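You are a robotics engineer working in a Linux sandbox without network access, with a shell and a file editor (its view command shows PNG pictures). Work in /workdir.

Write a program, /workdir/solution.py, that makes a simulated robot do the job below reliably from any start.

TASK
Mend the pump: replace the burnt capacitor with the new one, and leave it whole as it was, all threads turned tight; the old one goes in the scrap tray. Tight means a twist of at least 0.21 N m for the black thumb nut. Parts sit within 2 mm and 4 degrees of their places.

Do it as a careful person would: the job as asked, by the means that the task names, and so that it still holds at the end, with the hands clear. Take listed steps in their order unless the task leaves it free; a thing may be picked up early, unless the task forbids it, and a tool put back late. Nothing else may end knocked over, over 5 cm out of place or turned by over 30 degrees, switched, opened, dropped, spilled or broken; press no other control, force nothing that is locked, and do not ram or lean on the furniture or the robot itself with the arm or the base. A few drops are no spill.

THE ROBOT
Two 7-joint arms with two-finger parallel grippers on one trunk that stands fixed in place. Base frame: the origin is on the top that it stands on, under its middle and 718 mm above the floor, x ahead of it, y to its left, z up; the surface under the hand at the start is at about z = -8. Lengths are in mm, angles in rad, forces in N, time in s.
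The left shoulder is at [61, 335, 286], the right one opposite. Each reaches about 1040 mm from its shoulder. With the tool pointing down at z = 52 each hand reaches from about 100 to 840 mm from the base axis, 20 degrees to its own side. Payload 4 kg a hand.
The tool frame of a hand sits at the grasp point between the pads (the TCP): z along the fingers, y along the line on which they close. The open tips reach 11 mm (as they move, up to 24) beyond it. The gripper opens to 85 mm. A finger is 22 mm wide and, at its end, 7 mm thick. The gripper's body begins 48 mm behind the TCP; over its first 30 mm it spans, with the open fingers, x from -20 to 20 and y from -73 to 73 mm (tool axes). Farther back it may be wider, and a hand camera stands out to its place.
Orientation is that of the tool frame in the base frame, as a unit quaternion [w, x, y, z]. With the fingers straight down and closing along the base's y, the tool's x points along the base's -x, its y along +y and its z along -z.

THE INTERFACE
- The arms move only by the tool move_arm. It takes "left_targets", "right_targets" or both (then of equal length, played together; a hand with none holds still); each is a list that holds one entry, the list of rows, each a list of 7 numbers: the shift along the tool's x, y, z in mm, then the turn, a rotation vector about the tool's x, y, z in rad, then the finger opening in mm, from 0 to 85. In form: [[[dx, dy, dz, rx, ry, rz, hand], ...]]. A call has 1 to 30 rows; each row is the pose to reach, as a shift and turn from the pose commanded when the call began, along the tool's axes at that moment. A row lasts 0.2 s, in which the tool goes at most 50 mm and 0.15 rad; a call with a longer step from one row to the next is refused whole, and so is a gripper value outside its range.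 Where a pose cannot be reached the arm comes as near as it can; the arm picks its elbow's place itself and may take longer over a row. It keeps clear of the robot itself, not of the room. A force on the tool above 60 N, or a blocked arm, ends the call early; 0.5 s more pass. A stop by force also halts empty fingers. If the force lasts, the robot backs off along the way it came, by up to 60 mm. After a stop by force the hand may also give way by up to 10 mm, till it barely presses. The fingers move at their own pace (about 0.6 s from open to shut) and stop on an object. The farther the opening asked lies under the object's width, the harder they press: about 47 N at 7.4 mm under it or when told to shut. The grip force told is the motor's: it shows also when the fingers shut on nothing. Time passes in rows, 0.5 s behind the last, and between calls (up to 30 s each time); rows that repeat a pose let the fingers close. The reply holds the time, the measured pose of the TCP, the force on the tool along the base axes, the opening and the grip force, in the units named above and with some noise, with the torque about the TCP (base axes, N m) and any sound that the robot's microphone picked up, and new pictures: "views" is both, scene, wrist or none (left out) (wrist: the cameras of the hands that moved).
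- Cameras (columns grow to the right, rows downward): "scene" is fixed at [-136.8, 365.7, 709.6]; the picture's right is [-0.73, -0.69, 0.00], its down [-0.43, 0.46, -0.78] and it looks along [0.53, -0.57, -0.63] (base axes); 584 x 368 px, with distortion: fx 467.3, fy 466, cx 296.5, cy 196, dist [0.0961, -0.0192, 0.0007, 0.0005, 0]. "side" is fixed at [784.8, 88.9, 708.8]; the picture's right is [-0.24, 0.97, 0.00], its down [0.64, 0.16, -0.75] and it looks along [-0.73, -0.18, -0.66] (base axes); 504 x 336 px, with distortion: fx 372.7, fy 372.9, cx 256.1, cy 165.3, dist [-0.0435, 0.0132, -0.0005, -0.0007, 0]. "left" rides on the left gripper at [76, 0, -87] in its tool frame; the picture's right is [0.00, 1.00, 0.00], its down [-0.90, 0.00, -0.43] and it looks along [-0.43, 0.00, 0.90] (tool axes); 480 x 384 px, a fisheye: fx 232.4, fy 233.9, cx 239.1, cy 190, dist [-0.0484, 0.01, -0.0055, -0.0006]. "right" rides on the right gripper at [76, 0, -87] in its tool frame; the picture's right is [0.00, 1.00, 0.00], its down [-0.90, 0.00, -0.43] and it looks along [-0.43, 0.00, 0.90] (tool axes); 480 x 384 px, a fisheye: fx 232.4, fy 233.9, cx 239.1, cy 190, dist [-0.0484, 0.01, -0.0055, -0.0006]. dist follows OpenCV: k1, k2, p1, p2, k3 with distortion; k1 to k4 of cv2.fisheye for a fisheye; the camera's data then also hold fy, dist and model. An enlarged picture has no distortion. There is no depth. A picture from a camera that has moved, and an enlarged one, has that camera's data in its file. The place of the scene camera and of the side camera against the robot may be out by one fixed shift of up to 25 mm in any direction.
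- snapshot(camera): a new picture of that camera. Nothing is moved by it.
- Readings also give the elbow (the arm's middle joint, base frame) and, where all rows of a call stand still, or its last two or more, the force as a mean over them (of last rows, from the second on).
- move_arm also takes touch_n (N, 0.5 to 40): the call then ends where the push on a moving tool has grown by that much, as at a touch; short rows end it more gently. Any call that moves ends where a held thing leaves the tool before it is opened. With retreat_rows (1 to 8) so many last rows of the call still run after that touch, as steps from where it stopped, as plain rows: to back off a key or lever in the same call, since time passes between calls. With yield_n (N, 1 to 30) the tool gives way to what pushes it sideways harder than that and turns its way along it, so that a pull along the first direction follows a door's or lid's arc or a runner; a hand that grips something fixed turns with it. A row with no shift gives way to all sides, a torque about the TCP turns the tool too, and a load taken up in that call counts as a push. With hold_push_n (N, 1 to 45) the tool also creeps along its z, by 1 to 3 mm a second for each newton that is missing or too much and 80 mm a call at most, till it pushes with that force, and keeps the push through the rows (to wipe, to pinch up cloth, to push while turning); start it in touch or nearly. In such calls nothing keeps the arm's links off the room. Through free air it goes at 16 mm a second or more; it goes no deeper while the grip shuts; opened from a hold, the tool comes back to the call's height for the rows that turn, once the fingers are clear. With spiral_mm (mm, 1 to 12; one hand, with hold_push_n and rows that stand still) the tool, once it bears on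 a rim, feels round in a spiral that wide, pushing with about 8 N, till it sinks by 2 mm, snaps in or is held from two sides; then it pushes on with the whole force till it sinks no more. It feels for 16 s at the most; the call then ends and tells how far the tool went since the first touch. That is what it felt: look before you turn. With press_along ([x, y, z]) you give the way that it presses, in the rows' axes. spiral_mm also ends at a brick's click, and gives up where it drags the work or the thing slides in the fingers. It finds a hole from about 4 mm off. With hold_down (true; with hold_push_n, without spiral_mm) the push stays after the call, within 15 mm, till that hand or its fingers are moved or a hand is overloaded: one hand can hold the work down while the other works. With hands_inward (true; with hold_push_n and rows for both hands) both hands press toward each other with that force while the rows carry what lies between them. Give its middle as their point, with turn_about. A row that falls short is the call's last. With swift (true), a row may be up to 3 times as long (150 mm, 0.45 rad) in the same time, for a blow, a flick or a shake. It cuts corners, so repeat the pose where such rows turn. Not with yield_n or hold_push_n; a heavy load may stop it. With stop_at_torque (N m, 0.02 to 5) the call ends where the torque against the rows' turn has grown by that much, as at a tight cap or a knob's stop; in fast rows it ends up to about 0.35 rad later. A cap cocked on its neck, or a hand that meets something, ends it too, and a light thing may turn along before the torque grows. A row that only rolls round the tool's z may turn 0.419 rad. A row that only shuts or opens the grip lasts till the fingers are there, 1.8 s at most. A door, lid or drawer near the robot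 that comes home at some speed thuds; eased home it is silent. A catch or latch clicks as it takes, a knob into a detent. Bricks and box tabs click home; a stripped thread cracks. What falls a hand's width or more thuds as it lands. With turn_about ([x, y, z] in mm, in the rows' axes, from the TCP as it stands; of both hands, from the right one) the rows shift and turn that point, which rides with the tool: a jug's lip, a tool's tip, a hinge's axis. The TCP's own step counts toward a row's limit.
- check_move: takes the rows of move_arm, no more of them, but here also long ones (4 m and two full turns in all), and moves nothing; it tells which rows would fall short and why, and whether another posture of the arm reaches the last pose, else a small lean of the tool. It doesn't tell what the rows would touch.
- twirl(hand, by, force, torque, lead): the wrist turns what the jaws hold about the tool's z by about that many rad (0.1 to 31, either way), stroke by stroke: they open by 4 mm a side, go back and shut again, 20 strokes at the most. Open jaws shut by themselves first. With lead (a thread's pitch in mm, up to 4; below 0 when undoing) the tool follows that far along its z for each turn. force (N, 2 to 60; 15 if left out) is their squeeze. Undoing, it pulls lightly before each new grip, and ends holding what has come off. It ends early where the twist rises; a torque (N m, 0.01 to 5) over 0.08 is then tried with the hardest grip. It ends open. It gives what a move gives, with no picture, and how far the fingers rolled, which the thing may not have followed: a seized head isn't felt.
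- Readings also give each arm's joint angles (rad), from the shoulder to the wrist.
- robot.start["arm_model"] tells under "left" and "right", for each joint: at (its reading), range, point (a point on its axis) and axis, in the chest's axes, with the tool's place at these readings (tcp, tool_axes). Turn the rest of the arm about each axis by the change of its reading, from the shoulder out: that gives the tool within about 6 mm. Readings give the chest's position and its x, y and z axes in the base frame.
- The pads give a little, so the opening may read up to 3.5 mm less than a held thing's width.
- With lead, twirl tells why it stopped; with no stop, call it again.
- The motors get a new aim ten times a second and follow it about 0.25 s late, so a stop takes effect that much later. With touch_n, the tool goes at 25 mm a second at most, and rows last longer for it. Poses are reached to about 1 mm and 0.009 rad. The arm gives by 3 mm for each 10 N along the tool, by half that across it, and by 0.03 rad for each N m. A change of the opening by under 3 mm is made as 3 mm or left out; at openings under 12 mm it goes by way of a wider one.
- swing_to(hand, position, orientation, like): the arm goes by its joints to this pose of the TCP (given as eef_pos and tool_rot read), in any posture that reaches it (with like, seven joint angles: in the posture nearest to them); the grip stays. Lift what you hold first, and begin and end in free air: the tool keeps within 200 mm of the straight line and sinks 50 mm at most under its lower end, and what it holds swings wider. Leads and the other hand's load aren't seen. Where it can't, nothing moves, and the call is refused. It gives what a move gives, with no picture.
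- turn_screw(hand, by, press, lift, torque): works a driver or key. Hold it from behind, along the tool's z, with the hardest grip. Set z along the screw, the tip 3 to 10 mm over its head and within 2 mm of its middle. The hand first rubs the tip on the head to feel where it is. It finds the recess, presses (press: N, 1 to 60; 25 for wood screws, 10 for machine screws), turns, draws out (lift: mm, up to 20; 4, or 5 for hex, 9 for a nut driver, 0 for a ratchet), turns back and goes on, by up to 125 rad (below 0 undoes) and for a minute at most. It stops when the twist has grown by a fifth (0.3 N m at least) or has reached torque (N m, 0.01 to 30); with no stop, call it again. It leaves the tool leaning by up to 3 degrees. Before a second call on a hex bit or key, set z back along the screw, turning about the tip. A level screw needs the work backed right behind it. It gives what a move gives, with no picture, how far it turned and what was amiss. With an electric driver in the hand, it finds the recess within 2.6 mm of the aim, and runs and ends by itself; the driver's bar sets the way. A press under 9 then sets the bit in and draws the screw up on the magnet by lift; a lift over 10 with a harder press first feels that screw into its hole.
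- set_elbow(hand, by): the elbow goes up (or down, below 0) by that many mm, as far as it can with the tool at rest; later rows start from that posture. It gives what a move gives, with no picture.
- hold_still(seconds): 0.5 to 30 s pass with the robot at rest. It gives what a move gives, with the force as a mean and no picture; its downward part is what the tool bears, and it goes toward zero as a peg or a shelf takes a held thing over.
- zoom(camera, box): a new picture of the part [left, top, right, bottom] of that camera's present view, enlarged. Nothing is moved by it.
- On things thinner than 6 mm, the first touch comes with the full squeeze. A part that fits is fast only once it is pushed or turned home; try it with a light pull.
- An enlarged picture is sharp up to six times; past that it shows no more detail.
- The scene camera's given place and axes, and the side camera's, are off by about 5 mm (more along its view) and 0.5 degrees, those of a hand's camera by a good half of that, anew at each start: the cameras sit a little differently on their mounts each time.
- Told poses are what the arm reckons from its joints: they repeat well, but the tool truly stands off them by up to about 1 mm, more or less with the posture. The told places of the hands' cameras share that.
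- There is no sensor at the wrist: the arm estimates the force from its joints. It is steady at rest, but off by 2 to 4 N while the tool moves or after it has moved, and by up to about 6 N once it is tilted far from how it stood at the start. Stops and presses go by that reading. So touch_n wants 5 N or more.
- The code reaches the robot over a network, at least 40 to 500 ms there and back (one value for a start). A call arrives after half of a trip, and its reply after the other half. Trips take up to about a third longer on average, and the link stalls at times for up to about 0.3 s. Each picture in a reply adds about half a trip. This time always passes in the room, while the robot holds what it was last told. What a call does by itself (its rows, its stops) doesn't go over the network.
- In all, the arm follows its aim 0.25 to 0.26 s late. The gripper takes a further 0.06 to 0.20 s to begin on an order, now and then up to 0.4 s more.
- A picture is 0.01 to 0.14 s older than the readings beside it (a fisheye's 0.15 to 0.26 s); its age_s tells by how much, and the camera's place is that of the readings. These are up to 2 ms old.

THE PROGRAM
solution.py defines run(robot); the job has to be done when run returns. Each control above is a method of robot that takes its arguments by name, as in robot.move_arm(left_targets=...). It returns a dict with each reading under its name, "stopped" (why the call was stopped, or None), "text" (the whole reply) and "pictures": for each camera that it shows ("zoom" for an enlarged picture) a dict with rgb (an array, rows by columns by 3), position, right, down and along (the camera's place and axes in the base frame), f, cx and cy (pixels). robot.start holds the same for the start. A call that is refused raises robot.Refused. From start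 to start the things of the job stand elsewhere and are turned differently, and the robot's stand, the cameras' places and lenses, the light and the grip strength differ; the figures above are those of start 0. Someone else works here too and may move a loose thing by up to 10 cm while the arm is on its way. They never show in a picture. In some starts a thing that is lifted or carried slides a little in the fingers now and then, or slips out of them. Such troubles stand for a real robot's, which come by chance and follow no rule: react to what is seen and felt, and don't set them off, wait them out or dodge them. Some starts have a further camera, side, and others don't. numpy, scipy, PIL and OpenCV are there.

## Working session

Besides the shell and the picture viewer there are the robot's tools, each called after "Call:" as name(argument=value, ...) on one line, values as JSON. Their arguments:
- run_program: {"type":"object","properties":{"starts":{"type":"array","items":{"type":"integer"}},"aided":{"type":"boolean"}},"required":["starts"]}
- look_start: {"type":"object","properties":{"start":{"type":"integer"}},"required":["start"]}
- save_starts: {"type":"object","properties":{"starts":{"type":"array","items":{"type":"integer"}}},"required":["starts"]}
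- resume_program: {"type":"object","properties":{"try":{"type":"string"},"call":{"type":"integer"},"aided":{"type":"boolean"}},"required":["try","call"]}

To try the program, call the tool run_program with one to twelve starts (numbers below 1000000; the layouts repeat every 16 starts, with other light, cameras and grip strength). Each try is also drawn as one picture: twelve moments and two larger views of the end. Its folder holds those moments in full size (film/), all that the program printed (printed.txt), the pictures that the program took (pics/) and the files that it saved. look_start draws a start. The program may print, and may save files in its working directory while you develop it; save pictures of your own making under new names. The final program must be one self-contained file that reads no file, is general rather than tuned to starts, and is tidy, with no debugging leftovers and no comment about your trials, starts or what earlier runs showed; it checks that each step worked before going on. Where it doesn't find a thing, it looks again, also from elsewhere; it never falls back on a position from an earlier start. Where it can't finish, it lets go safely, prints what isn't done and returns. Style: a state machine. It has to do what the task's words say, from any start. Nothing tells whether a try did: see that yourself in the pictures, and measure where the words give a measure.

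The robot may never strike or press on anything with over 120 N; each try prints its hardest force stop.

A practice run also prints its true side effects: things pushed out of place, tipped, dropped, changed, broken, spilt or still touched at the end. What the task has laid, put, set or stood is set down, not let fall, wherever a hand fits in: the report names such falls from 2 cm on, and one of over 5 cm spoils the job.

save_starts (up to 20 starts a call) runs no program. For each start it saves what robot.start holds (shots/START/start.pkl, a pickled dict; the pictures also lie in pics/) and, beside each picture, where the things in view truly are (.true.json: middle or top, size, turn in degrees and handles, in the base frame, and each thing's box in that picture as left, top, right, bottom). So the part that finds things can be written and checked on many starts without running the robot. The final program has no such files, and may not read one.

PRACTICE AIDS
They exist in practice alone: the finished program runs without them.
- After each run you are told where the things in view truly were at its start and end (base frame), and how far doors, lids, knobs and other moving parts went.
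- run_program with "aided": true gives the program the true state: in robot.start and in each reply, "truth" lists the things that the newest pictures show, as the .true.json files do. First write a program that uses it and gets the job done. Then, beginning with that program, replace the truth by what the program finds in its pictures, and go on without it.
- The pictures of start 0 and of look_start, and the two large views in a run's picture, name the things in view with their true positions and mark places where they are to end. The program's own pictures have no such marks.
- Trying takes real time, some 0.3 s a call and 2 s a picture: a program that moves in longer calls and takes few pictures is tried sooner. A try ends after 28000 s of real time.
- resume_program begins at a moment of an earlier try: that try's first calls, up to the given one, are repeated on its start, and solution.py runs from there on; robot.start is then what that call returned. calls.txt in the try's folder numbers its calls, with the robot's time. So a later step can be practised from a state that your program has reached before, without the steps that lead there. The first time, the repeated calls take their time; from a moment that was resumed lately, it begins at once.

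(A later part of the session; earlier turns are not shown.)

```bash
cd /workdir; cat src/40_eye.py src/45_parts.py src/50_see.py
```

```text
# ---------------------------------------------------------------- cameras

class View:
    """A picture of a hand camera. Its pose is the told one, put right by the eye's calibration."""

    def __init__(self, picture, eye):
        self.rgb, self.eye, self.tool = picture["rgb"], eye, eye.arm.pose
        self.told = frame(picture["position"], picture["along"], picture["right"])
        self.focal = np.array([picture["f"], picture.get("fy", picture["f"])])
        self.centre = np.array([picture["cx"], picture["cy"]])
        self.bend = picture["dist"] if picture.get("model") == "fisheye" else None

    @property
    def pose(self):
        return nudged(self.told, self.eye.correction)

    def within(self, T):
        """The same view, with its place given in the frame T."""
        view = copy.copy(self)
        view.told = inverse(T) @ self.told
        return view

    def nearest_first(self, *poses):
        return sorted(poses, key=lambda T: gap(T, self.pose)[0])

    def project(self, points, camera=None):
        p = apply(inverse(self.pose if camera is None else camera), points)
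        if self.bend is None:
            return self.centre + self.focal * p[..., :2] / np.maximum(p[..., 2:], 1e-3)
        off = np.hypot(p[..., :1], p[..., 1:2]) + 1e-9
        angle = np.minimum(np.arctan2(off, p[..., 2:]), 1.4)
        return self.centre + self.focal * p[..., :2] / off * angle * np.polyval([*self.bend[::-1], 1], angle ** 2)

    def rays(self, pixels):
        p = (np.asarray(pixels, float) - self.centre) / self.focal
        if self.bend is not None:
            bent = angle = np.linalg.norm(p, axis=-1, keepdims=True) + 1e-9
            for _ in range(6):
                angle = bent / np.polyval([*self.bend[::-1], 1], angle ** 2)
            p = p / bent * np.tan(angle)
        return unit(np.concatenate([p, np.ones_like(p[..., :1])], -1)) @ self.pose[:3, :3].T

    def at_height(self, pixels, z):
        rays, origin = self.rays(pixels), self.pose[:3, 3]
        return origin + rays * (z - origin[2]) / rays[..., 2:]


class Eye:
    def __init__(self, arm, picture):
        self.arm, self.correction = arm, np.zeros(6)
        self.first = View(picture, self)
        self.mount = inverse(arm.pose) @ self.first.told

    def look(self):
        return View(self.arm.rig.call("snapshot", camera=self.arm.name)["pictures"][self.arm.name], self)

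    def zoom(self, point, radius):
        """An enlarged picture of the ball of that radius round the point."""
        camera = nudged(self.arm.pose @ self.mount, self.correction)
        middle = self.first.project(point, camera)
        half = np.clip(self.first.focal[0] * radius / np.linalg.norm(point - camera[:3, 3]), 25, 130)
        size = np.array(self.first.rgb.shape[1::-1])
        middle = np.clip(middle, half, size - half)
        box = [int(round(v)) for v in (*(middle - half), *(middle + half))]
        return View(self.arm.rig.call("zoom", camera=self.arm.name, box=box)["pictures"]["zoom"], self)



# ---------------------------------------------------------------- the parts, in mm at size 1

# The frames of the pump, the cover and the nut coincide when all is assembled: the origin lies where the stud
# leaves the cover, and x points at the pump's brass end. A capacitor's origin lies between its blades, x goes
# from one blade to the other and z points at its top.
PUMP_HEIGHT, STUD_HEIGHT = 183.0, 9.0
COVER_LENGTH, COVER_WIDTH, COVER_HEIGHT, COVER_MIDDLE = 94.6, 56.2, 63.0, -23.6
NUT_HEIGHT, NUT_WIDTH, NUT_BORE = 16.6, 28.5, 6.2
NUT_TEETH = 14.8, 13.3, 11.6                         # outer and inner radius, height
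NUT_COLLAR = 7.6, 4.1                                # outer and inner radius of the face that it stands on
CAN_LENGTH, CAN_RADIUS = 48.3, 14.8
NUT_FLAT, CAN_FLAT = math.pi / 12, math.pi / 16      # the rolls at which the fingers lie flat on them
BLADE_LENGTH, BLADE_WIDTH, BLADE_GAP = 10.3, 5.8, 11.8
SOCKET, BOARD = np.array([-42.1, 0.0, -57.8]), np.array([-24.0, 0.0, -57.8])
BOARD_LENGTH, BOARD_WIDTH = 87.5, 49.2
LEAFLET_WIDTH, LEAFLET_LEAN = 402.0, math.radians(30)
SIGN = np.array([(-43.5, 11.77, 0), (-30.9, -11.23, 0), (-56.1, -11.23, 0)])

# Boxes (middle, three half sizes) and cylinders (one end, the other end, radius) that contain each thing.
CAN_SHAPE = [((0, 0, 0), (0, 0, CAN_LENGTH), CAN_RADIUS), ((0, 0, -BLADE_LENGTH), (0, 0, 0), 6)]
SHAPES = {
    "pump": [((-122, 0, -115), (78, 0, -115), 49), ((78, 0, -115), (101, 0, -115), 17),
             ((62, 0, -115), (62, 0, -55), 17), ((-2, 0, -179), (75, 54, 4)), ((-10, 0, -165), (50, 30, 18)),
             ((COVER_MIDDLE, 0, -67), (48, 28, 10))],
    "stud": [((0, 0, -57), (0, 0, STUD_HEIGHT), 3)],
    "cover": [((COVER_MIDDLE, 0, -COVER_HEIGHT / 2), (COVER_LENGTH / 2, COVER_WIDTH / 2, COVER_HEIGHT / 2))],
    "nut": [((0, 0, 0), (0, 0, NUT_HEIGHT), 15)],
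    "old": CAN_SHAPE,
    "new": CAN_SHAPE,
    "tray": [((0, 0, 13), (50, 50, 13))],
    "block": [((0, 0, 4), (35, 35, 4)), ((0, 0, 0), (0, 0, 21), 16)],
    "leaflet": [((0, 80, 150), (222, 80, 158))],
}


def solids_of(name, T, size):
    return [rod(*apply(T, np.multiply(part[:2], size)), part[2] * size) if len(part) == 3
            else Solid(T @ pose(np.multiply(part[0], size)), *np.multiply(part[1], size)) for part in SHAPES[name]]


def balls_of(name, T, size):
    """Balls (x, y, z, radius) that fill the thing."""
    grid = (np.mgrid[-72:25:12, -18:19:12, -55:50:8].reshape(3, -1).T if name == "cover"
            else np.outer(np.arange(-9, 48, 4), Z)) * size
    depth = -np.min([solid.distance(grid) for solid in solids_of(name, np.eye(4), size)], axis=0)
    keep = (depth > 4) & (depth < 16)
    return np.c_[apply(T, grid[keep]), depth[keep]]


def can_points(size):
    """The capacitor's body, from the rim of its foot to the rim of its top."""
    return size * np.vstack([ring(CAN_RADIUS - 0.8), ring(CAN_RADIUS, 1.0), ring(CAN_RADIUS, CAN_LENGTH - 1.8),
                             ring(CAN_RADIUS - 1.35, CAN_LENGTH)])


def reversed_can(T, size):
    return T @ shift(z=CAN_LENGTH * size) @ spin(math.pi * X)


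def reversed_nut(T, size):
    return T @ shift(z=NUT_HEIGHT * size) @ spin(math.pi * X)


def blade_points(size):
    return [size * np.vstack([oblong(x * X + z * Z, 0.9, BLADE_WIDTH) for z in (0, -BLADE_LENGTH)])
            for x in (-BLADE_GAP / 2, BLADE_GAP / 2)]


def cover_points(size):
    """The cover with its rounded corners, the sign on it and the hole for the stud."""
    top = (oblong(COVER_MIDDLE * X, COVER_LENGTH - 6, COVER_WIDTH - 6)[:, None] + ring(3, n=16)).reshape(-1, 3)
    return [size * np.r_[top, top - COVER_HEIGHT * Z], size * SIGN, size * ring(4.1)]


def slot_points(size):
    """The brass rims of the two slots in the board."""
    return [size * oblong(SOCKET + x * X, 4.5, 9.6) for x in (-BLADE_GAP / 2, BLADE_GAP / 2)]


# ---------------------------------------------------------------- reading pictures

def sample(image, pixels):
    """The picture's values at the pixels, NaN outside it."""
    places = np.reshape(np.float32(pixels), (-1, *np.shape(pixels)[-2:]))
    return cv2.remap(image, places, None, cv2.INTER_LINEAR, borderValue=np.nan).reshape(np.shape(pixels)[:-1])


def shades(view, blur=1.0):
    return np.moveaxis(cv2.GaussianBlur(view.rgb.astype(np.float32), (0, 0), blur), -1, 0)


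def lightness(view, blur=1.0):
    return np.log(shades(view, blur).mean(0) + 8)


def darkness(view):
    return -lightness(view)


def whiteness(view):
    return np.log(shades(view, 0.8).min(0) + 40)


def yellowness(view):
    r, g, b = shades(view)
    return 2 * (np.minimum(r, g) - b) / (np.maximum(r, g) + 20)


def redness(view):
    r, g, b = shades(view, 0.8)
    return 2.5 * (r - g) / (r + g + b + 30)


def brownness(view):
    r, g, b = shades(view, 0.8)
    return 4 * np.minimum(r - b, 2 * (g - b)) / (r + g + b + 30)


def sharpness(view):
    energy = ndimage.gaussian_laplace(whiteness(view), 1.0) ** 2
    return 4 * cv2.GaussianBlur(energy / (energy + 3e-4), (0, 0), 8)


def outlines(mask, least):
    """The outer outlines of the mask's patches that cover at least so many pixels."""
    found = cv2.findContours(mask.astype(np.uint8), cv2.RETR_LIST, cv2.CHAIN_APPROX_SIMPLE)[0]
    return [outline for outline in found if -cv2.contourArea(outline, oriented=True) >= least]


def steps(image, starts, normals, reach, signed=True):
    """Along each normal, the offset and size of the picture's steepest fall (or rise) within reach (pixels)."""
    offsets = np.arange(-reach - 1.0, reach + 1.1, 0.5)
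    profile = sample(image, starts[:, None] + offsets[:, None] * normals[:, None])
    fall = np.nan_to_num(profile[:, :-2] - profile[:, 2:])
    fall = fall if signed else np.abs(fall)
    best = fall[:, 1:-1].argmax(1) + 1
    before, peak, after = (fall[np.arange(len(fall)), best + k] for k in (-1, 0, 1))
    fine = np.clip(0.5 * (after - before) / np.maximum(2 * peak - before - after, 1e-6), -1, 1)
    return offsets[best + 1] + 0.5 * fine, peak


def warning_signs(view):
    """The corners (pixels) of each yellow warning triangle."""
    yellow, (red, _, blue) = yellowness(view), shades(view)
    signs = []
    for outline in (outline for level in (0.66, 0.44, 0.9, 0.28) for outline in outlines(yellow > level, 300)):
        hull = cv2.convexHull(outline)
        corners = cv2.approxPolyDP(hull, 0.06 * cv2.arcLength(hull, True), True)[:, 0].astype(float)
        if len(corners) != 3 or any(np.linalg.norm((sign - corners).mean(0)) < 8 for sign in signs):
            continue
        area = np.linalg.det(corners[1:] - corners[0]) / 2
        if not 0.8 < cv2.contourArea(outline) / abs(area) < 1.35:
            continue
        corners = corners[::int(np.sign(area))]
        for reach in (5, 2):
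            sides = []
            for a, b in zip(corners, np.roll(corners, -1, 0)):
                along = a + np.linspace(0.12, 0.88, 30)[:, None] * (b - a)
                normal = np.tile(unit(b - a)[::-1] * [1, -1], (30, 1))
                edge = along + steps(-blue / np.maximum(red, 1), along, normal, reach)[0][:, None] * normal
                dx, dy, x, y = cv2.fitLine(edge.astype(np.float32), cv2.DIST_HUBER, 0.4, 0.01, 0.001).ravel()
                sides.append([dy, -dx, y * dx - x * dy])
            corners = np.cross(np.roll(sides, 1, 0), sides)
            corners = corners[:, :2] / corners[:, 2:]
        signs.append(corners)
    return signs


def silhouette(view, T, points, count=90):
    """Points of a convex body that lie evenly along its outline in the picture, and the outward normals there."""
    pixels = view.project(apply(T, points))
    hull = cv2.convexHull(pixels.astype(np.float32), returnPoints=False).ravel()
    ahead = np.roll(hull, -1)
    edges = pixels[ahead] - pixels[hull]
    lengths = np.linalg.norm(edges, axis=1) + 1e-9
    ends = np.cumsum(lengths)
    marks = (np.arange(count) + 0.5) / count * ends[-1]
    k = np.searchsorted(ends, marks)
    rest = ((ends[k] - marks) / lengths[k])[:, None]
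    return points[hull[k]] * rest + points[ahead[k]] * (1 - rest), unit(edges[k])[:, ::-1] * [1, -1]


def edge_scores(slopes, pixels, normals, signed=True):
    """How plainly (up to 1) the picture has edges with these normals at these pixels, as a mean over the last axis."""
    dx, dy = (np.nan_to_num(sample(slope, pixels)) for slope in slopes)
    across, along = -dx * normals[:, 0] - dy * normals[:, 1], dy * normals[:, 0] - dx * normals[:, 1]
    plain = (np.maximum(across, 0) if signed else np.abs(across)) - 0.5 * np.abs(along)
    return (np.maximum(plain, 0) / (np.abs(plain) + 0.03)).mean(-1)


def convex_edges(view, T, parts, counts):
    return map(np.vstack, zip(*(silhouette(view, T, part, count) for part, count in zip(parts, counts))))


def board_edges(view, T, size, slots=True):
    parts = [size * oblong(BOARD, BOARD_LENGTH, BOARD_WIDTH), *slot_points(size) * slots]
    points, normals = convex_edges(view, T, parts, (90, 90, 90))
    return points, np.r_[normals[:90], -normals[90:]]


def can_edges(view, T, size):
    body, height = can_points(size), apply(inverse(T), view.pose[:3, 3])[2]
    ends = [body[:40]] * int(height < -5) + [body[-40:]] * int(height > CAN_LENGTH * size + 5)
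    return convex_edges(view, T, [body, *ends], (90, 40))


def cover_edges(view, T, size):
    height = apply(inverse(T), view.pose[:3, 3])[2]
    return convex_edges(view, T, cover_points(size), (120, 45, 25) if height > 12 else (120,))


def nut_edges(view, T, size):
    """Both ends of the near teeth; from the side also their ridges, else the whole face that is turned to the camera."""
    camera = apply(inverse(T), view.pose[:3, 3])
    if camera[2] > NUT_HEIGHT / 2:
        height, depth, rings = NUT_HEIGHT, -NUT_TEETH[2], [size * ring(NUT_BORE / 2, NUT_HEIGHT)]
    else:
        height, depth, rings = NUT_HEIGHT - NUT_TEETH[2], NUT_TEETH[2], [size * ring(radius) for radius in NUT_COLLAR]
    slant = abs(unit(camera - height * Z)[2])
    corners = size * np.stack([ring(NUT_TEETH[0], height, 24)[::2], ring(NUT_TEETH[1], height, 24)[1::2]], 1).reshape(-1, 3)
    sides = np.repeat(np.roll(corners, -1, 0) - corners, 3, 0)
    face = np.repeat(corners, 3, 0) + sides * np.tile([0.22, 0.5, 0.78], 24)[:, None]
    near = (np.cross(sides, Z) * unit(camera - face)).sum(1) > 0.5
    shown = near | (slant > 0.2)
    tips = corners[::2][(corners[::2, :2] @ unit(camera[:2]) > 5) & (slant < 0.6)]
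    ridges = np.linspace(tips, tips + depth * size * Z, 20)[2:-2].reshape(-1, 3)
    points = np.r_[face[shown], face[near] + depth * size * Z, ridges]
    sides = np.r_[sides[shown], sides[near], np.broadcast_to(Z, ridges.shape)]
    normals = unit(view.project(apply(T, points + 0.1 * sides)) - view.project(apply(T, points)))[:, ::-1] * [1, -1]
    return map(np.vstack, zip((points, normals), *(silhouette(view, T, part, 30) for part in rings if slant > 0.2)))


# For each thing: its edges in a view (points, and normals in the picture), the quality in which they show, and
# whether the normals always point to the darker side.
EDGES = {
    "socket": (board_edges, whiteness, True),
    "board": (functools.partial(board_edges, slots=False), whiteness, True),
    "cover": (cover_edges, whiteness, False),
    "nut": (nut_edges, lambda view: 1.5 * lightness(view, 1.3), False),
    "new": (can_edges, whiteness, False),
    "old": (can_edges, lightness, False),
}


class EdgeFit:
    """Moves a thing from the pose T until its edges lie on those in the views.

    spread says how far it may be off along and about the axes of the pivot, or else its own."""

    def __init__(self, name, views, T, size, spread, pivot=None):
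        self.edges, quality, self.signed = EDGES[name]
        self.views, self.size, self.spread = views, size, np.array(spread, float)
        self.pivot = T if pivot is None else pivot
        self.offset = inverse(self.pivot) @ T
        self.cameras, self.images = [view.pose for view in views], [quality(view) for view in views]
        self.slopes = [np.gradient(cv2.GaussianBlur(image, (0, 0), 1.2))[::-1] for image in self.images]
        self.scales = [view.focal[0] / np.linalg.norm((T - view.pose)[:3, 3]) for view in views]

    def pose(self, x):
        return nudged(self.pivot, x[:6] * self.spread) @ self.offset

    def pixels(self, x, k, points):
        """Each view but the first may also be out of place by a millimetre or two."""
        play = 1.5 * x[3 + 3 * k:6 + 3 * k] * bool(k)
        return self.views[k].project(apply(self.pose(x), points) + play, self.cameras[k])

    def matches(self, x, k, reach, slack):
        """The edge points in view k, their normals, where they belong and how surely."""
        points, normals = self.edges(self.views[k], self.pose(x), self.size)
        pixels = self.pixels(x, k, points)
        if reach:
            offsets, falls = steps(self.images[k], pixels, normals, reach, self.signed)
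            return points, normals, pixels + offsets[:, None] * normals, np.clip(falls / 0.05, 0, 1)
        slack *= self.scales[k]
        shifts = np.mgrid[-slack:slack:2, -slack:slack:2].reshape(2, -1).T
        scores = edge_scores(self.slopes[k], pixels + shifts[:, None], normals, self.signed)
        return points, normals, pixels + shifts[scores.argmax()], np.ones(len(points))

    def settle(self, start, slack):
        x = np.r_[start, np.zeros(3 * len(self.views) - 3)]
        for reach in (None, 8, 5, 3, 2, 2):
            points, *rest = zip(*(self.matches(x, k, reach, slack) for k in range(len(self.views))))
            normals, wanted, weights = map(np.concatenate, rest)

            def misses(x):
                return ((np.vstack([self.pixels(x, *each) for each in enumerate(points)]) - wanted) * normals).sum(1)

            J = (np.array([misses(x + d) for d in np.eye(len(x)) * 1e-4]) - misses(x)).T * 1e4
            for _ in range(4):
                miss = misses(x)
                w = 0.1 * weights / (1 + (miss / (0.3 * reach)) ** 2) if reach else 0.1 * weights
                x = x - np.linalg.solve(J.T @ (J * w[:, None]) + np.eye(len(x)), J.T @ (w * miss) + x * bool(reach))
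        return float(np.mean(np.exp(-misses(x) ** 2) * weights)), tuple(x[:6])

    def best(self, slack):
        """The pose, which may look slack mm off at first, and how much of the edges was found (0 to 1)."""
        found, x = self.settle(np.zeros(6), slack)
        starts = qmc.Halton(6, scramble=False)
        for count, width in ((30, 1.7), (12, 0.8), (8, 0.3)):
            found, x = max((found, x), *(self.settle(x + width * (2 * start - 1), slack) for start in starts.random(count)))
        return self.pose(np.array(x)), found


def sign_near(view, T, size):
    """The corners, in the order of SIGN, of the warning sign that looks most like that of a cover at T, or None."""
    expected = view.project(apply(T, SIGN * size))
    signs = [np.roll(corners, k, 0) for corners in warning_signs(view) for k in range(3)]
    return min(signs, key=lambda corners: np.linalg.norm(corners - expected), default=None)


def fit_sign(view, corners, T, size, spread):
    """The cover's pose near T that puts its warning sign on these corners, and the miss in pixels."""
    def misses(x):
        return np.r_[(view.project(apply(nudged(T, x * spread), SIGN * size)) - corners).ravel(), 0.4 * x]

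    step = least_squares(misses, np.zeros(6)).x
    return nudged(T, step * spread), np.linalg.norm(misses(step))


def level_cover(view, height, size, doubt):
    """The pose of a cover in view that stands upright with its top near this height, or None."""
    slopes = np.gradient(lightness(view, 2.5))[::-1]
    top = size * oblong(COVER_MIDDLE * X, COVER_LENGTH, COVER_WIDTH)
    best, cover = 0.2, None
    for corners in (np.roll(corners, k, 0) for corners in warning_signs(view) for k in range(3)):
        places = view.at_height(corners, height)
        T = upright(places.mean(0), bearing(places[1] - places[2])) @ pose(-SIGN.mean(0) * size)
        T, miss = fit_sign(view, corners, T, size, np.array([30, 30, doubt, 0.004, 0.004, 0.5]))
        points, normals = silhouette(view, T, top)
        score = edge_scores(slopes, view.project(apply(T, points)), normals, signed=False)
        if miss < 3 and score > best:
            best, cover = score, T
    return cover


def calibrate(eye, sights, cover, size):
    """Finds the camera's true mount, the cover's pose and its size from (view, sign corners) pairs.

    The arm's own errors shift a whole picture, so the sign's shape counts for more than its place."""
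    scales = np.array([3, 3, 3, 0.005, 0.005, 0.005])

    def misses(x):
        eye.correction = x[5:] * scales
        sign = apply(upright(x[:3], x[3]), SIGN * x[4])
        off = np.array([view.project(sign) - corners for view, corners in sights])
        common = off.mean(1, keepdims=True)
        return np.r_[(off - common).ravel() / 0.3, common.ravel() / 1.5, x[5:], (x[4] - size) / 0.02]

    x = least_squares(misses, np.r_[cover[:3, 3], bearing(cover[:3, 0]), size, np.zeros(6)], loss="soft_l1").x
    return upright(x[:3], x[3]), x[4], np.median(np.abs(misses(x)))


def shows_collar(view, nut, size):
    points, normals = silhouette(view, nut, size * ring(NUT_COLLAR[0]))
    return edge_scores(np.gradient(lightness(view, 1.3))[::-1], view.project(apply(nut, points)), normals, False) > 0.3


def fit_blades(views, T, size):
    """The capacitor's pose, rolled so that its blades lie on edges, and how plain those are (0 to 1).

    The blades mirror their surroundings, so an edge counts whichever side of it is the brighter."""
    rolls, shifts = np.radians(np.arange(-90, 90)), np.mgrid[-3:3.1:0.75, -3:3.1:0.75].reshape(2, -1).T
    scores = np.zeros(len(rolls))
    for view in views:
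        body = EdgeFit("new", [view], T, size, [2, 2, 2, 0.01, 0.01, 1e-4]).best(3)[0]
        slopes = np.gradient(lightness(view, 1.0))[::-1]
        for i, roll in enumerate(rolls):
            rolled = body @ spin(roll * Z)
            points, normals = convex_edges(view, rolled, blade_points(size), (40, 40))
            scores[i] += edge_scores(slopes, view.project(apply(rolled, points)) + shifts[:, None], normals, False).max()
    scores = ndimage.gaussian_filter1d(scores / len(views), 1.0, mode="wrap")
    return T @ spin(rolls[scores.argmax()] * Z), scores.max()
```

```bash
cd /workdir; cat src/55_find.py src/70_bench.py
```

```text
# ---------------------------------------------------------------- searching wide pictures

# What each thing shows from above: the quality by which a patch of it stands out; that patch's middle, its height
# over the floor, its length and width, and how much of that oblong it fills; and the radius of a close look.
Look = collections.namedtuple("Look", "quality middle height length width fill radius")
LOOKS = {
    "cover": Look(yellowness, SIGN.mean(0), COVER_HEIGHT, 23, 20, 0.55, 50),
    "pump": Look(whiteness, BOARD, PUMP_HEIGHT + BOARD[2], BOARD_LENGTH, BOARD_WIDTH, 0.84, 60),
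    "nut": Look(darkness, NUT_HEIGHT * Z, NUT_HEIGHT, NUT_BORE, NUT_BORE, 0.84, 30),
    "nut on edge": Look(sharpness, 12 * Z, 12, 36, 28, 0.8, 30),
    "new": Look(whiteness, 23 * Z, CAN_RADIUS, 52, 30, 0.84, 45),
    "old": Look(brownness, 23 * Z, CAN_RADIUS, 52, 30, 0.84, 45),
    "tray": Look(redness, 21 * Z, 21, 102, 92, 0.84, 130),
    "block": Look(brownness, 9 * Z, 9, 66, 66, 0.84, 60),
}


def patches(view, look, height, size):
    """The patches (x, y, yaw) with that look that stand out of the picture, once for each level that shows them."""
    image, found = look.quality(view), []
    for level in np.arange(*np.percentile(image, [20, 99.99]), 0.04):
        for outline in outlines(image > level, 12):
            points = np.float32(view.at_height(outline[:, 0], height)[:, :2])
            middle, sides, angle = cv2.minAreaRect(points)
            if (np.abs(np.log(np.sort(sides) / (look.width, look.length) / size + 1e-9)).max() < 0.22
                    and abs(cv2.contourArea(points) / np.prod(sides) - look.fill) <= 0.16):
                found.append((*middle, math.radians(angle + 90 * (sides[1] > sides[0]))))
    return np.reshape(found, (-1, 3))


def candidates(votes, height, radius):
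    """Groups each view's patches into poses, and tells how plain each is; those that views agree on count most."""
    weights = np.concatenate([[(np.linalg.norm(own[:, :2] - vote[:2], axis=1) < 0.8 * radius).sum() ** -0.5 for vote in own]
                              for own in votes])
    votes, found = np.vstack(votes), []
    while weights.any() and len(found) < 8:
        near = (np.linalg.norm(votes[:, None, :2] - votes[:, :2], axis=-1) < radius) * weights
        group = near[near.sum(1).argmax()]
        yaw = np.angle(np.exp(4j * votes[:, 2]) @ group) / 4
        yaw += math.pi / 2 * (np.cos(2 * (votes[:, 2] - yaw)) @ group < 0)
        found.append((upright([*group @ votes[:, :2] / group.sum(), height], yaw), group.sum()))
        weights = weights * (group == 0)
    return found


def landmarks(views):
    """Places in space that two of the views show alike."""
    sift, seen, places = cv2.SIFT_create(contrastThreshold=0.03), [], [np.zeros((0, 3))]
    for view in views:
        keys, looks = sift.detectAndCompute(cv2.cvtColor(view.rgb, cv2.COLOR_RGB2GRAY), None)
        if len(keys) > 1:
            seen.append((view.pose[:3, 3], view.rays([key.pt for key in keys]), looks))
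    for (a, a_rays, a_looks), (b, b_rays, b_looks) in itertools.combinations(seen, 2):
        pairs = [(m.queryIdx, m.trainIdx) for m, n in cv2.BFMatcher().knnMatch(a_looks, b_looks, k=2)
                 if m.distance < 0.85 * n.distance]
        i, k = np.reshape(pairs, (-1, 2)).astype(int).T
        u, v = a_rays[i], b_rays[k]
        normal = np.cross(u, v)
        square = (normal ** 2).sum(1) + 1e-9
        s, t = ((np.cross(b - a, w) * normal).sum(1) / square for w in (v, u))
        p, q = a + s[:, None] * u, b + t[:, None] * v
        places.append((p + q)[(square > 0.02) & (np.minimum(s, t) > 120) & (np.linalg.norm(p - q, axis=1) < 9)] / 2)
    return np.vstack(places)


def find_leaflet(points, table, pump):
    """The pose of the middle of the leaflet's foot (z runs up its face) if enough of the points lie on it, or None.

    It leans back and faces the pump."""
    points = points[np.unique(points // 12, axis=0, return_index=True)[1]]
    most, leaflet = 12, None
    for yaw in np.radians(np.arange(0, 360, 2)) if len(points) else ():
        T = upright((*pump[:2], table), yaw)
        along, depth, height = apply(inverse(T), points).T
        foot = depth - height * math.tan(LEAFLET_LEAN)
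        near = (np.abs(foot[:, None] - foot) < 9) & (np.abs(along[:, None] - along) < 0.7 * LEAFLET_WIDTH)
        near &= (foot > 50) & (np.abs(along) < LEAFLET_WIDTH)
        group = near[near.sum(1).argmax()]
        if group.sum() > most:
            middle = np.percentile(along[group], [2, 98]).mean()
            most, leaflet = group.sum(), T @ shift(middle, foot[group].mean()) @ spin(-LEAFLET_LEAN * X)
    return leaflet


# ---------------------------------------------------------------- finding, taking and putting things

ROLLS = np.arange(12) * math.pi / 6
CANS = ("old", "new")
PLAIN, PLAIN_BLADES = 0.45, 0.35        # how much of a thing's edges has to be found


def lying(middle, yaw):
    """The pose of a capacitor that lies with its middle there."""
    return frame(middle, heading(yaw), Z) @ shift(z=-LOOKS["new"].middle[2])


class Bench:
    """Knows where the things are, and how the hands look at them, take them and put them down."""

    def __init__(self, robot):
        self.rig = Rig(robot)
        self.main, self.helper = self.rig.arms
        self.size = 1.0
        self.places, self.fitted = {}, {"nut", "cover", "old"}
        self.views, self.misses = [arm.eye.first for arm in self.rig.arms], []

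    # -- where things are

    @property
    def socket(self):
        return self.places["pump"] @ pose(SOCKET * self.size)

    @property
    def deck(self):
        """The middle of the pump's flat top, which is the cover's or the board."""
        return apply(self.places["pump"], BOARD * self.size * (1, 1, "cover" not in self.fitted))

    @property
    def tray_floor(self):
        return self.places["tray"] @ shift(z=3)

    def middle(self, name):
        return apply(self.places[name], LOOKS[name].middle * self.size)

    def note(self, name, T):
        self.places[name] = T
        self.rig.solids[name] = solids_of(name, T, 1.0 if name in ("tray", "block", "leaflet") else self.size)

    def note_pump(self, T):
        for name in ("pump", "stud", *self.fitted):
            self.note(name, self.socket if name in CANS else T)

    def note_seen(self, name, T):
        if name == "pump" or name in self.fitted:
            self.note_pump(T)
        else:
            self.note(name, T)

    def note_fall(self, name, T):
        """Notes a thing that left the hand at T as lying on the table below."""
        foot = np.array([*T[:2, 3], self.rig.table])
        if name in self.fitted:
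            self.note_pump(self.places["pump"])
        elif name in CANS:
            self.note(name, lying(foot + CAN_RADIUS * self.size * Z, 0))
        else:
            self.note(name, upright(foot + COVER_HEIGHT * self.size * (name == "cover") * Z, bearing(T[:3, 0])))

    # -- looking

    def rests(self, arm):
        return arm.ranked([downward(arm.berth, yaw) for yaw in ROLLS], 85)

    def rest(self, arm):
        """Takes the arm out of the other's way."""
        rests = self.rests(arm)
        if gap(arm.pose, rests[0])[0] > 30:
            arm.travel(rests)

    def stances(self, point, heights, ahead=0.0):
        """Tool poses from which the camera sees the point, and what each costs."""
        poses, costs = [], []
        for yaw, height in itertools.product(ROLLS, heights):
            for lean in (0 * X, 0.35 * X, -0.35 * X, 0.35 * Y, -0.35 * Y, 0.7 * X, -0.7 * X, 0.7 * Y, -0.7 * Y):
                poses.append(downward(point, yaw) @ spin(lean) @ shift(x=-ahead, z=-height))
                costs.append(20 * np.linalg.norm(lean) + 0.08 * (height - heights[0]))
        poses = np.array(poses)
        sights = (poses @ self.main.eye.mount)[:, :3, 3] - point
        marks = point + sights[:, None] * np.linspace(0.25, 1, 10)[:, None]
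        free = np.min([self.rig.distance(marks, (*CANS, "nut", "stud"))] + [s.distance(marks) for s in MAST], (0, 2))
        return poses, costs + 2 * np.clip(20 - free, 0, 35)

    def face(self, arm, point, heights=(70, 130, 200), ahead=15.0):
        """Brings the hand to where its camera sees the point."""
        poses, costs = self.stances(point, heights, ahead)
        self.rest(arm.other)
        arm.travel(arm.ranked(poses, 85, costs, back=0), None if arm.holds else 85)

    def peer(self, arm, point, T, ahead, height):
        """The same for a hand that is to stay turned as in T; the point comes to lie ahead of the fingers."""
        poses = [pose(point, T[:3, :3]) @ shift(x=-ahead, z=-height - more) for more in (0, 40, 80)]
        self.rest(arm.other)
        try:
            arm.travel(arm.ranked(poses, arm.width, np.array([0, 8, 16]), back=0))
        except Barred:
            self.face(arm, point, (height, height + 60), ahead)

    def looker(self, point):
        """The hand that is best placed to look at the point."""
        poses, costs = self.stances(point, (70, 130, 200))
        return max(self.rig.arms, key=lambda arm: (arm.rate(poses, 85) - costs).max())

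    def fit(self, name, views, T, spread, slack, pivot=None):
        return EdgeFit(name, views, T, self.size, spread, pivot).best(slack)

    def sightings(self, name, views, height=None):
        """Poses that the thing may have, by the oblongs in the views that nothing known hides; the likeliest first."""
        look, height = LOOKS[name], self.middle(name)[2] if height is None else height
        ignore = self.rig.solids if height > self.rig.table + 100 else (name, "tray", "block", "nut", *CANS)
        votes = []
        for view in views:
            own = patches(view, look, height, self.size)
            rays = np.linspace(own * (1, 1, 0) + height * Z, view.pose[:3, 3], 40)
            votes.append(own[self.rig.distance(rays, ignore).min(0) > -6])
        found = []
        for T, weight in candidates(votes, height, 0.35 * look.radius):
            misses = sum(name == what and np.linalg.norm(T[:3, 3] - lead) < 20 for what, lead in self.misses)
            yaw = bearing(T[:3, 0]) + math.pi * (T[:3, 0] @ self.places.get(name, T)[:3, 0] < 0)
            if weight > 1.5 and -10 < self.rig.trunk_distance(T[None, :3, 3]) < 700:
                found.append((weight * 0.5 ** misses, lying(T[:3, 3], yaw) if name in CANS
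                              else upright(T[:3, 3], yaw) @ pose(-look.middle * self.size)))
        return [T for _, T in sorted(found, key=lambda sighting: -sighting[0])]

    def fit_nut(self, view, T, sway):
        """Fits a loose nut that is tilted as in T, give or take the sway, with either face turned to the camera."""
        near, far = (self.fit("nut", [view], end, [6, 6, 2 + 10 * sway, sway, sway, 0.2], 10, pose(T[:3, 3]))
                     for end in view.nearest_first(T, reversed_nut(T, self.size)))
        return near if shows_collar(view, near[0], self.size) and near[1] > far[1] - 0.12 else far

    def recognise_nut(self, view, T, foot):
        """If it has fallen, it may lean on something or stand on its edge."""
        for sway, plain in ((0.01, PLAIN), (0.2, PLAIN + 0.05)):
            nut, found = self.fit_nut(view, T, sway)
            if found > plain:
                return nut
        poses = [frame(foot + NUT_WIDTH / 2 * self.size * Z, heading(yaw), Z) @ spin(NUT_FLAT * Z) @ shift(z=-10)
                 for yaw in np.arange(24) * math.pi / 12]
        fits = [EdgeFit("nut", [view], T, self.size, [6, 6, 1, 0.01, 0.01, 0.1], pose(foot)) for T in poses]
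        nut, found = self.fit_nut(view, max(fits, key=lambda fit: fit.settle(np.zeros(6), 12)).best(12)[0], 0.1)
        return nut if found > PLAIN + 0.1 else None

    def right_way_round(self, view, can):
        """A capacitor's blades show plainly at its near end, unless something stands in front; at the far end, less."""
        ends = view.nearest_first(can, reversed_can(can, self.size))
        if self.rig.distance(np.linspace(apply(ends[0], -BLADE_LENGTH * Z), view.pose[:3, 3], 50), CANS).min() < 0:
            return can
        near, far = (fit_blades([view], end, self.size)[1] for end in ends)
        return ends[0 if 2 * near - far > 0.48 else 1]

    def recognise(self, name, view, T):
        """The true pose of a thing that the view is to show near T, or None if it does not."""
        middle = apply(T, LOOKS[name].middle * self.size)
        foot = np.r_[middle[:2], self.deck[2] if middle[2] > self.deck[2] - 10 else self.rig.table]
        if name == "cover":
            cover = level_cover(view, T[2, 3], self.size, 1.5)
            if cover is not None or "cover" in self.fitted:
                return cover
            T, found = self.fit(name, [view], T, [6, 6, 6, 0.1, 0.1, 0.1], 10)
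        elif name == "pump":
            T, found = self.fit("board" if self.fitted else "socket", [view], T, [6, 6, 0.3, 1e-4, 1e-4, 0.06], 8)
        elif name == "nut":
            return self.recognise_nut(view, T, foot)
        elif name in CANS:
            T = lying(foot + (CAN_RADIUS * self.size + 1) * Z, bearing(T[:3, 2]))
            for _ in range(2):
                T, found = self.fit(name, [view], frame(T[:3, 3], T[:3, 2], Z), [3, 6, 6, 0.2, 0.12, 1e-4], 10)
            T = self.right_way_round(view, T)
        else:
            return next((seen for seen in self.sightings(name, [view]) if gap(seen, T)[0] < 130), None)
        return T if found > PLAIN else None

    def see(self, arm, name):
        """Notes just where the thing is, looking from where the hand is."""
        T = self.recognise(name, arm.eye.zoom(self.middle(name), LOOKS[name].radius), self.places[name])
        if T is None:
            raise Missing(name)
        self.note_seen(name, T)

    def see_cover(self, arm, T):
        """Looks at the cover with the hand turned as in T."""
        self.peer(arm, self.middle("cover"), T, 35 if arm.holds else 18, 75)
        self.see(arm, "cover")

    def leads(self, name, views):
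        """The likeliest sightings of a thing; a loose one may lie on the table or on top of the pump."""
        if name == "pump" or name in self.fitted:
            return self.sightings(name, views)[:3]
        found = []
        for look in (name, "nut on edge") if name == "nut" else (name,):
            low, high = (self.sightings(look, views, floor + LOOKS[look].height * self.size)
                         for floor in (self.rig.table, self.deck[2]))
            found += [T for T in high if np.linalg.norm(T[:2, 3] - self.deck[:2]) < 60][:1] + low[:3]
        return found

    def search(self, name):
        """Looks for the thing in ever wider rings round where it was, and more closely at what may be it."""
        if name == "pump" or name in self.fitted:
            name = "cover" if "cover" in self.fitted else "pump"
        last, views, tried = self.middle(name), [], []
        for spot in (last, *(last + ring(80, n=4)), self.deck, *(last + ring(180, n=7)), None):
            if spot is None:
                views += self.views
            else:
                with contextlib.suppress(Barred):
                    arm = self.looker(spot)
                    self.face(arm, spot, (160, 240, 320), 40)
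                    views.append(arm.eye.zoom(spot, 100 if name == "nut" else 140))
            for T in self.leads(name, views) if views else ():
                point = apply(T, LOOKS[name].middle * self.size)
                if all(np.linalg.norm(point - lead) > 15 for lead in tried):
                    tried.append(point)
                    with contextlib.suppress(Barred):
                        arm = self.looker(point)
                        self.face(arm, point)
                        T = self.recognise(name, arm.eye.zoom(point, LOOKS[name].radius + 5), T)
                        if T is not None:
                            return self.note_seen(name, T)
        raise Missing(name)

    # -- taking and putting

    def hold(self, arm, name, grasp):
        arm.holds, arm.grasp, arm.held_width = name, grasp, arm.width
        arm.load = balls_of(name, grasp, self.size)
        self.rig.solids.pop(name, None)

    def reach(self, arm, T, opening, back=50.0):
        """The open hand goes to the pose; it feels its way over the last stretch."""
        arm.travel(T @ shift(z=-back), opening, within=0.7)
        if arm.meets(T) and gap(arm.pose, T)[0] > 6:
            raise Trouble(f"the {arm.name} hand met something on its way in")

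    def take(self, arm, name, width, squeeze=85.0):
        """Shuts the hand on the thing, which has to be about that wide."""
        arm.grip(width - squeeze)
        if not (arm.squeezes and abs(arm.width - width) < 4.5):
            raise Trouble(f"the {arm.name} hand has no proper hold of the {name}")
        self.hold(arm, name, inverse(arm.pose) @ self.places[name])

    def check_grasp(self, arm, views=()):
        """Looks how the load sits in the hand, also in the given views of it; tells whether it was plain to see."""
        roll, radius = {"nut": (0.2, 30), "cover": (0.02, 60)}.get(arm.holds, (0.05 * abs(arm.grasp[0, 2]) + 1e-4, 45))
        views = [arm.eye.zoom(apply(arm.pose, arm.load[:, :3].mean(0)), radius).within(arm.pose), *views]

        def fit(grasp, slide):
            return self.fit(arm.holds, views, grasp, [slide, 1.5, slide, 0.04, 0.04 * slide, roll], 7, np.eye(4))

        grasp, found = fit(arm.grasp, 3)
        swings = [shift(z=8) @ spin(angle * Y) @ shift(z=-8) for angle in (-0.5, -0.17, 0.17, 0.5)]
        others = [fit(move @ arm.grasp, 4) for move in (*swings, pose(-12 * arm.pose[2, :3]))]
        slid, plainer = fit(max(others, key=lambda result: result[1] * (gap(result[0], arm.grasp)[0] < 25))[0], 2)
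        if plainer > found + 0.03:
            grasp, found = slid, plainer
        if found > PLAIN - 0.05:
            self.hold(arm, arm.holds, grasp)
        return found > PLAIN - 0.05

    def check_slide(self, arm):
        """The same for a grasp that is known well: the look counts only if it shows that the load has slid."""
        known = arm.grasp
        self.check_grasp(arm)
        distance, angle = gap(known, arm.grasp)
        if distance < 1.5 and angle < 0.04:
            self.hold(arm, arm.holds, known)

    def let_go(self, arm, spread=12.0):
        """Opens the hand and notes where its load stays."""
        self.note(arm.holds, arm.pose @ arm.grasp)
        arm.holds, arm.load = None, ()
        arm.grip(arm.width + spread)

    def free_spots(self, arm, near, count=80):
        """The free places on the table that suit the arm best, and what each costs."""
        spots = np.array([(*(near[:2] + offset), self.rig.table)
                          for offset in np.mgrid[-390:391:30, -390:391:30].reshape(2, -1).T])
        spots = spots[self.rig.inland(spots) > -10]
        room = np.minimum(self.rig.distance(spots + 15 * Z), self.rig.trunk_distance(spots + 50 * Z))
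        costs = 0.04 * np.linalg.norm(spots - near, axis=1) + 0.3 * np.clip(90 - room, 0, None) + self.rig.brink(spots)
        costs += 0.2 * np.clip(190 - self.rig.distance(spots, set(self.rig.solids) - {"new"}), 0, None)
        costs -= arm.rate([downward(spot + 40 * Z, 0) for spot in spots], 0, self.rig.solids, 0).clip(-25)
        best = np.argsort(costs)[:count]
        return spots[best], costs[best]

    def upside(self, arm):
        """The roll that turns a lying capacitor's held side up."""
        return inverse(frame((0, 0, 0), Z, -arm.grasp[2, :3]))

    def lower(self, arm, poses, leeway=8.0):
        """Sets the load down where the first of the tool poses with a free way puts it, and lets go once it stands."""
        T = shift(z=-45) @ arm.travel(shift(z=45) @ poses)
        if arm.meets(shift(z=leeway) @ T):
            raise Trouble(f"something is in the way of the {arm.holds}")
        if not arm.feel(shift(z=-leeway - 2) @ T):
            raise Trouble(f"the {arm.holds} finds nothing to stand on")
        self.let_go(arm)
        arm.rise(50)

    def stands(self, arm):
        """Poses of the load, on a floor at the origin, in which it can be let go; and what each costs."""
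        uprightness = -arm.grasp[2, 2]
        if arm.holds in CANS and uprightness > 0.7:
            return leaning_cans(self.size)
        if arm.holds in CANS:
            T = lying(CAN_RADIUS * self.size * Z, 0) @ self.upside(arm)
        elif arm.holds == "cover":
            T = pose(np.multiply((-COVER_MIDDLE, 0, COVER_HEIGHT), self.size))
        elif -0.9 < uprightness < 0.4:
            T = frame(NUT_WIDTH / 2 * self.size * Z, X, Z) @ self.upside(arm)
        else:
            T = np.eye(4) if uprightness > 0 else reversed_nut(np.eye(4), self.size)
        return np.array([spin(yaw * Z) @ T for yaw in ROLLS]), np.zeros(len(ROLLS))

    def park(self, arm, leeway=8.0):
        """Sets the load down on a free spot near the pump; the nut so that there is room for its best grasp."""
        (spots, spot_costs), (stands, costs) = self.free_spots(arm, self.places["pump"][:3, 3]), self.stands(arm)
        spots, costs = np.array([pose(spot) for spot in spots])[:, None], np.add.outer(spot_costs, costs).ravel()
        if arm.holds == "nut":
            grasps = [poses[costs.argmin()] for poses, costs in (loose_nut_grasps(T, self.size) for T in stands)]
            costs -= self.main.rate(spots @ grasps, 42, ("table",)).clip(-100) / 2
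        poses = arm.ranked(spots @ stands @ inverse(arm.grasp), arm.width + 25, costs, ("table",), other=True)
        self.lower(arm, poses[::3], leeway)

    def back_off(self, arm):
        """Draws the hand out from among the things, a loaded one upward, and then away from the robot."""
        if not arm.holds and arm.squeezes:
            arm.grip(arm.width + 12)
        for _ in range(4):
            if arm.gaps(arm.joints, arm.width)[0] < 15:
                arm.play(line(arm.aim, shift(z=25) @ arm.aim if arm.holds else arm.aim @ shift(z=-25), 5))
        for _ in range(3):
            poses = [pose(20 * way) @ arm.aim for way in (0 * X, X, -X, Y, -Y, Z)]
            best = arm.clearance(arm.chain.solve(poses, arm.joints)[0], arm.width).clip(None, 10).round().argmax()
            if best:
                arm.play(line(arm.aim, poses[best], 5))
```

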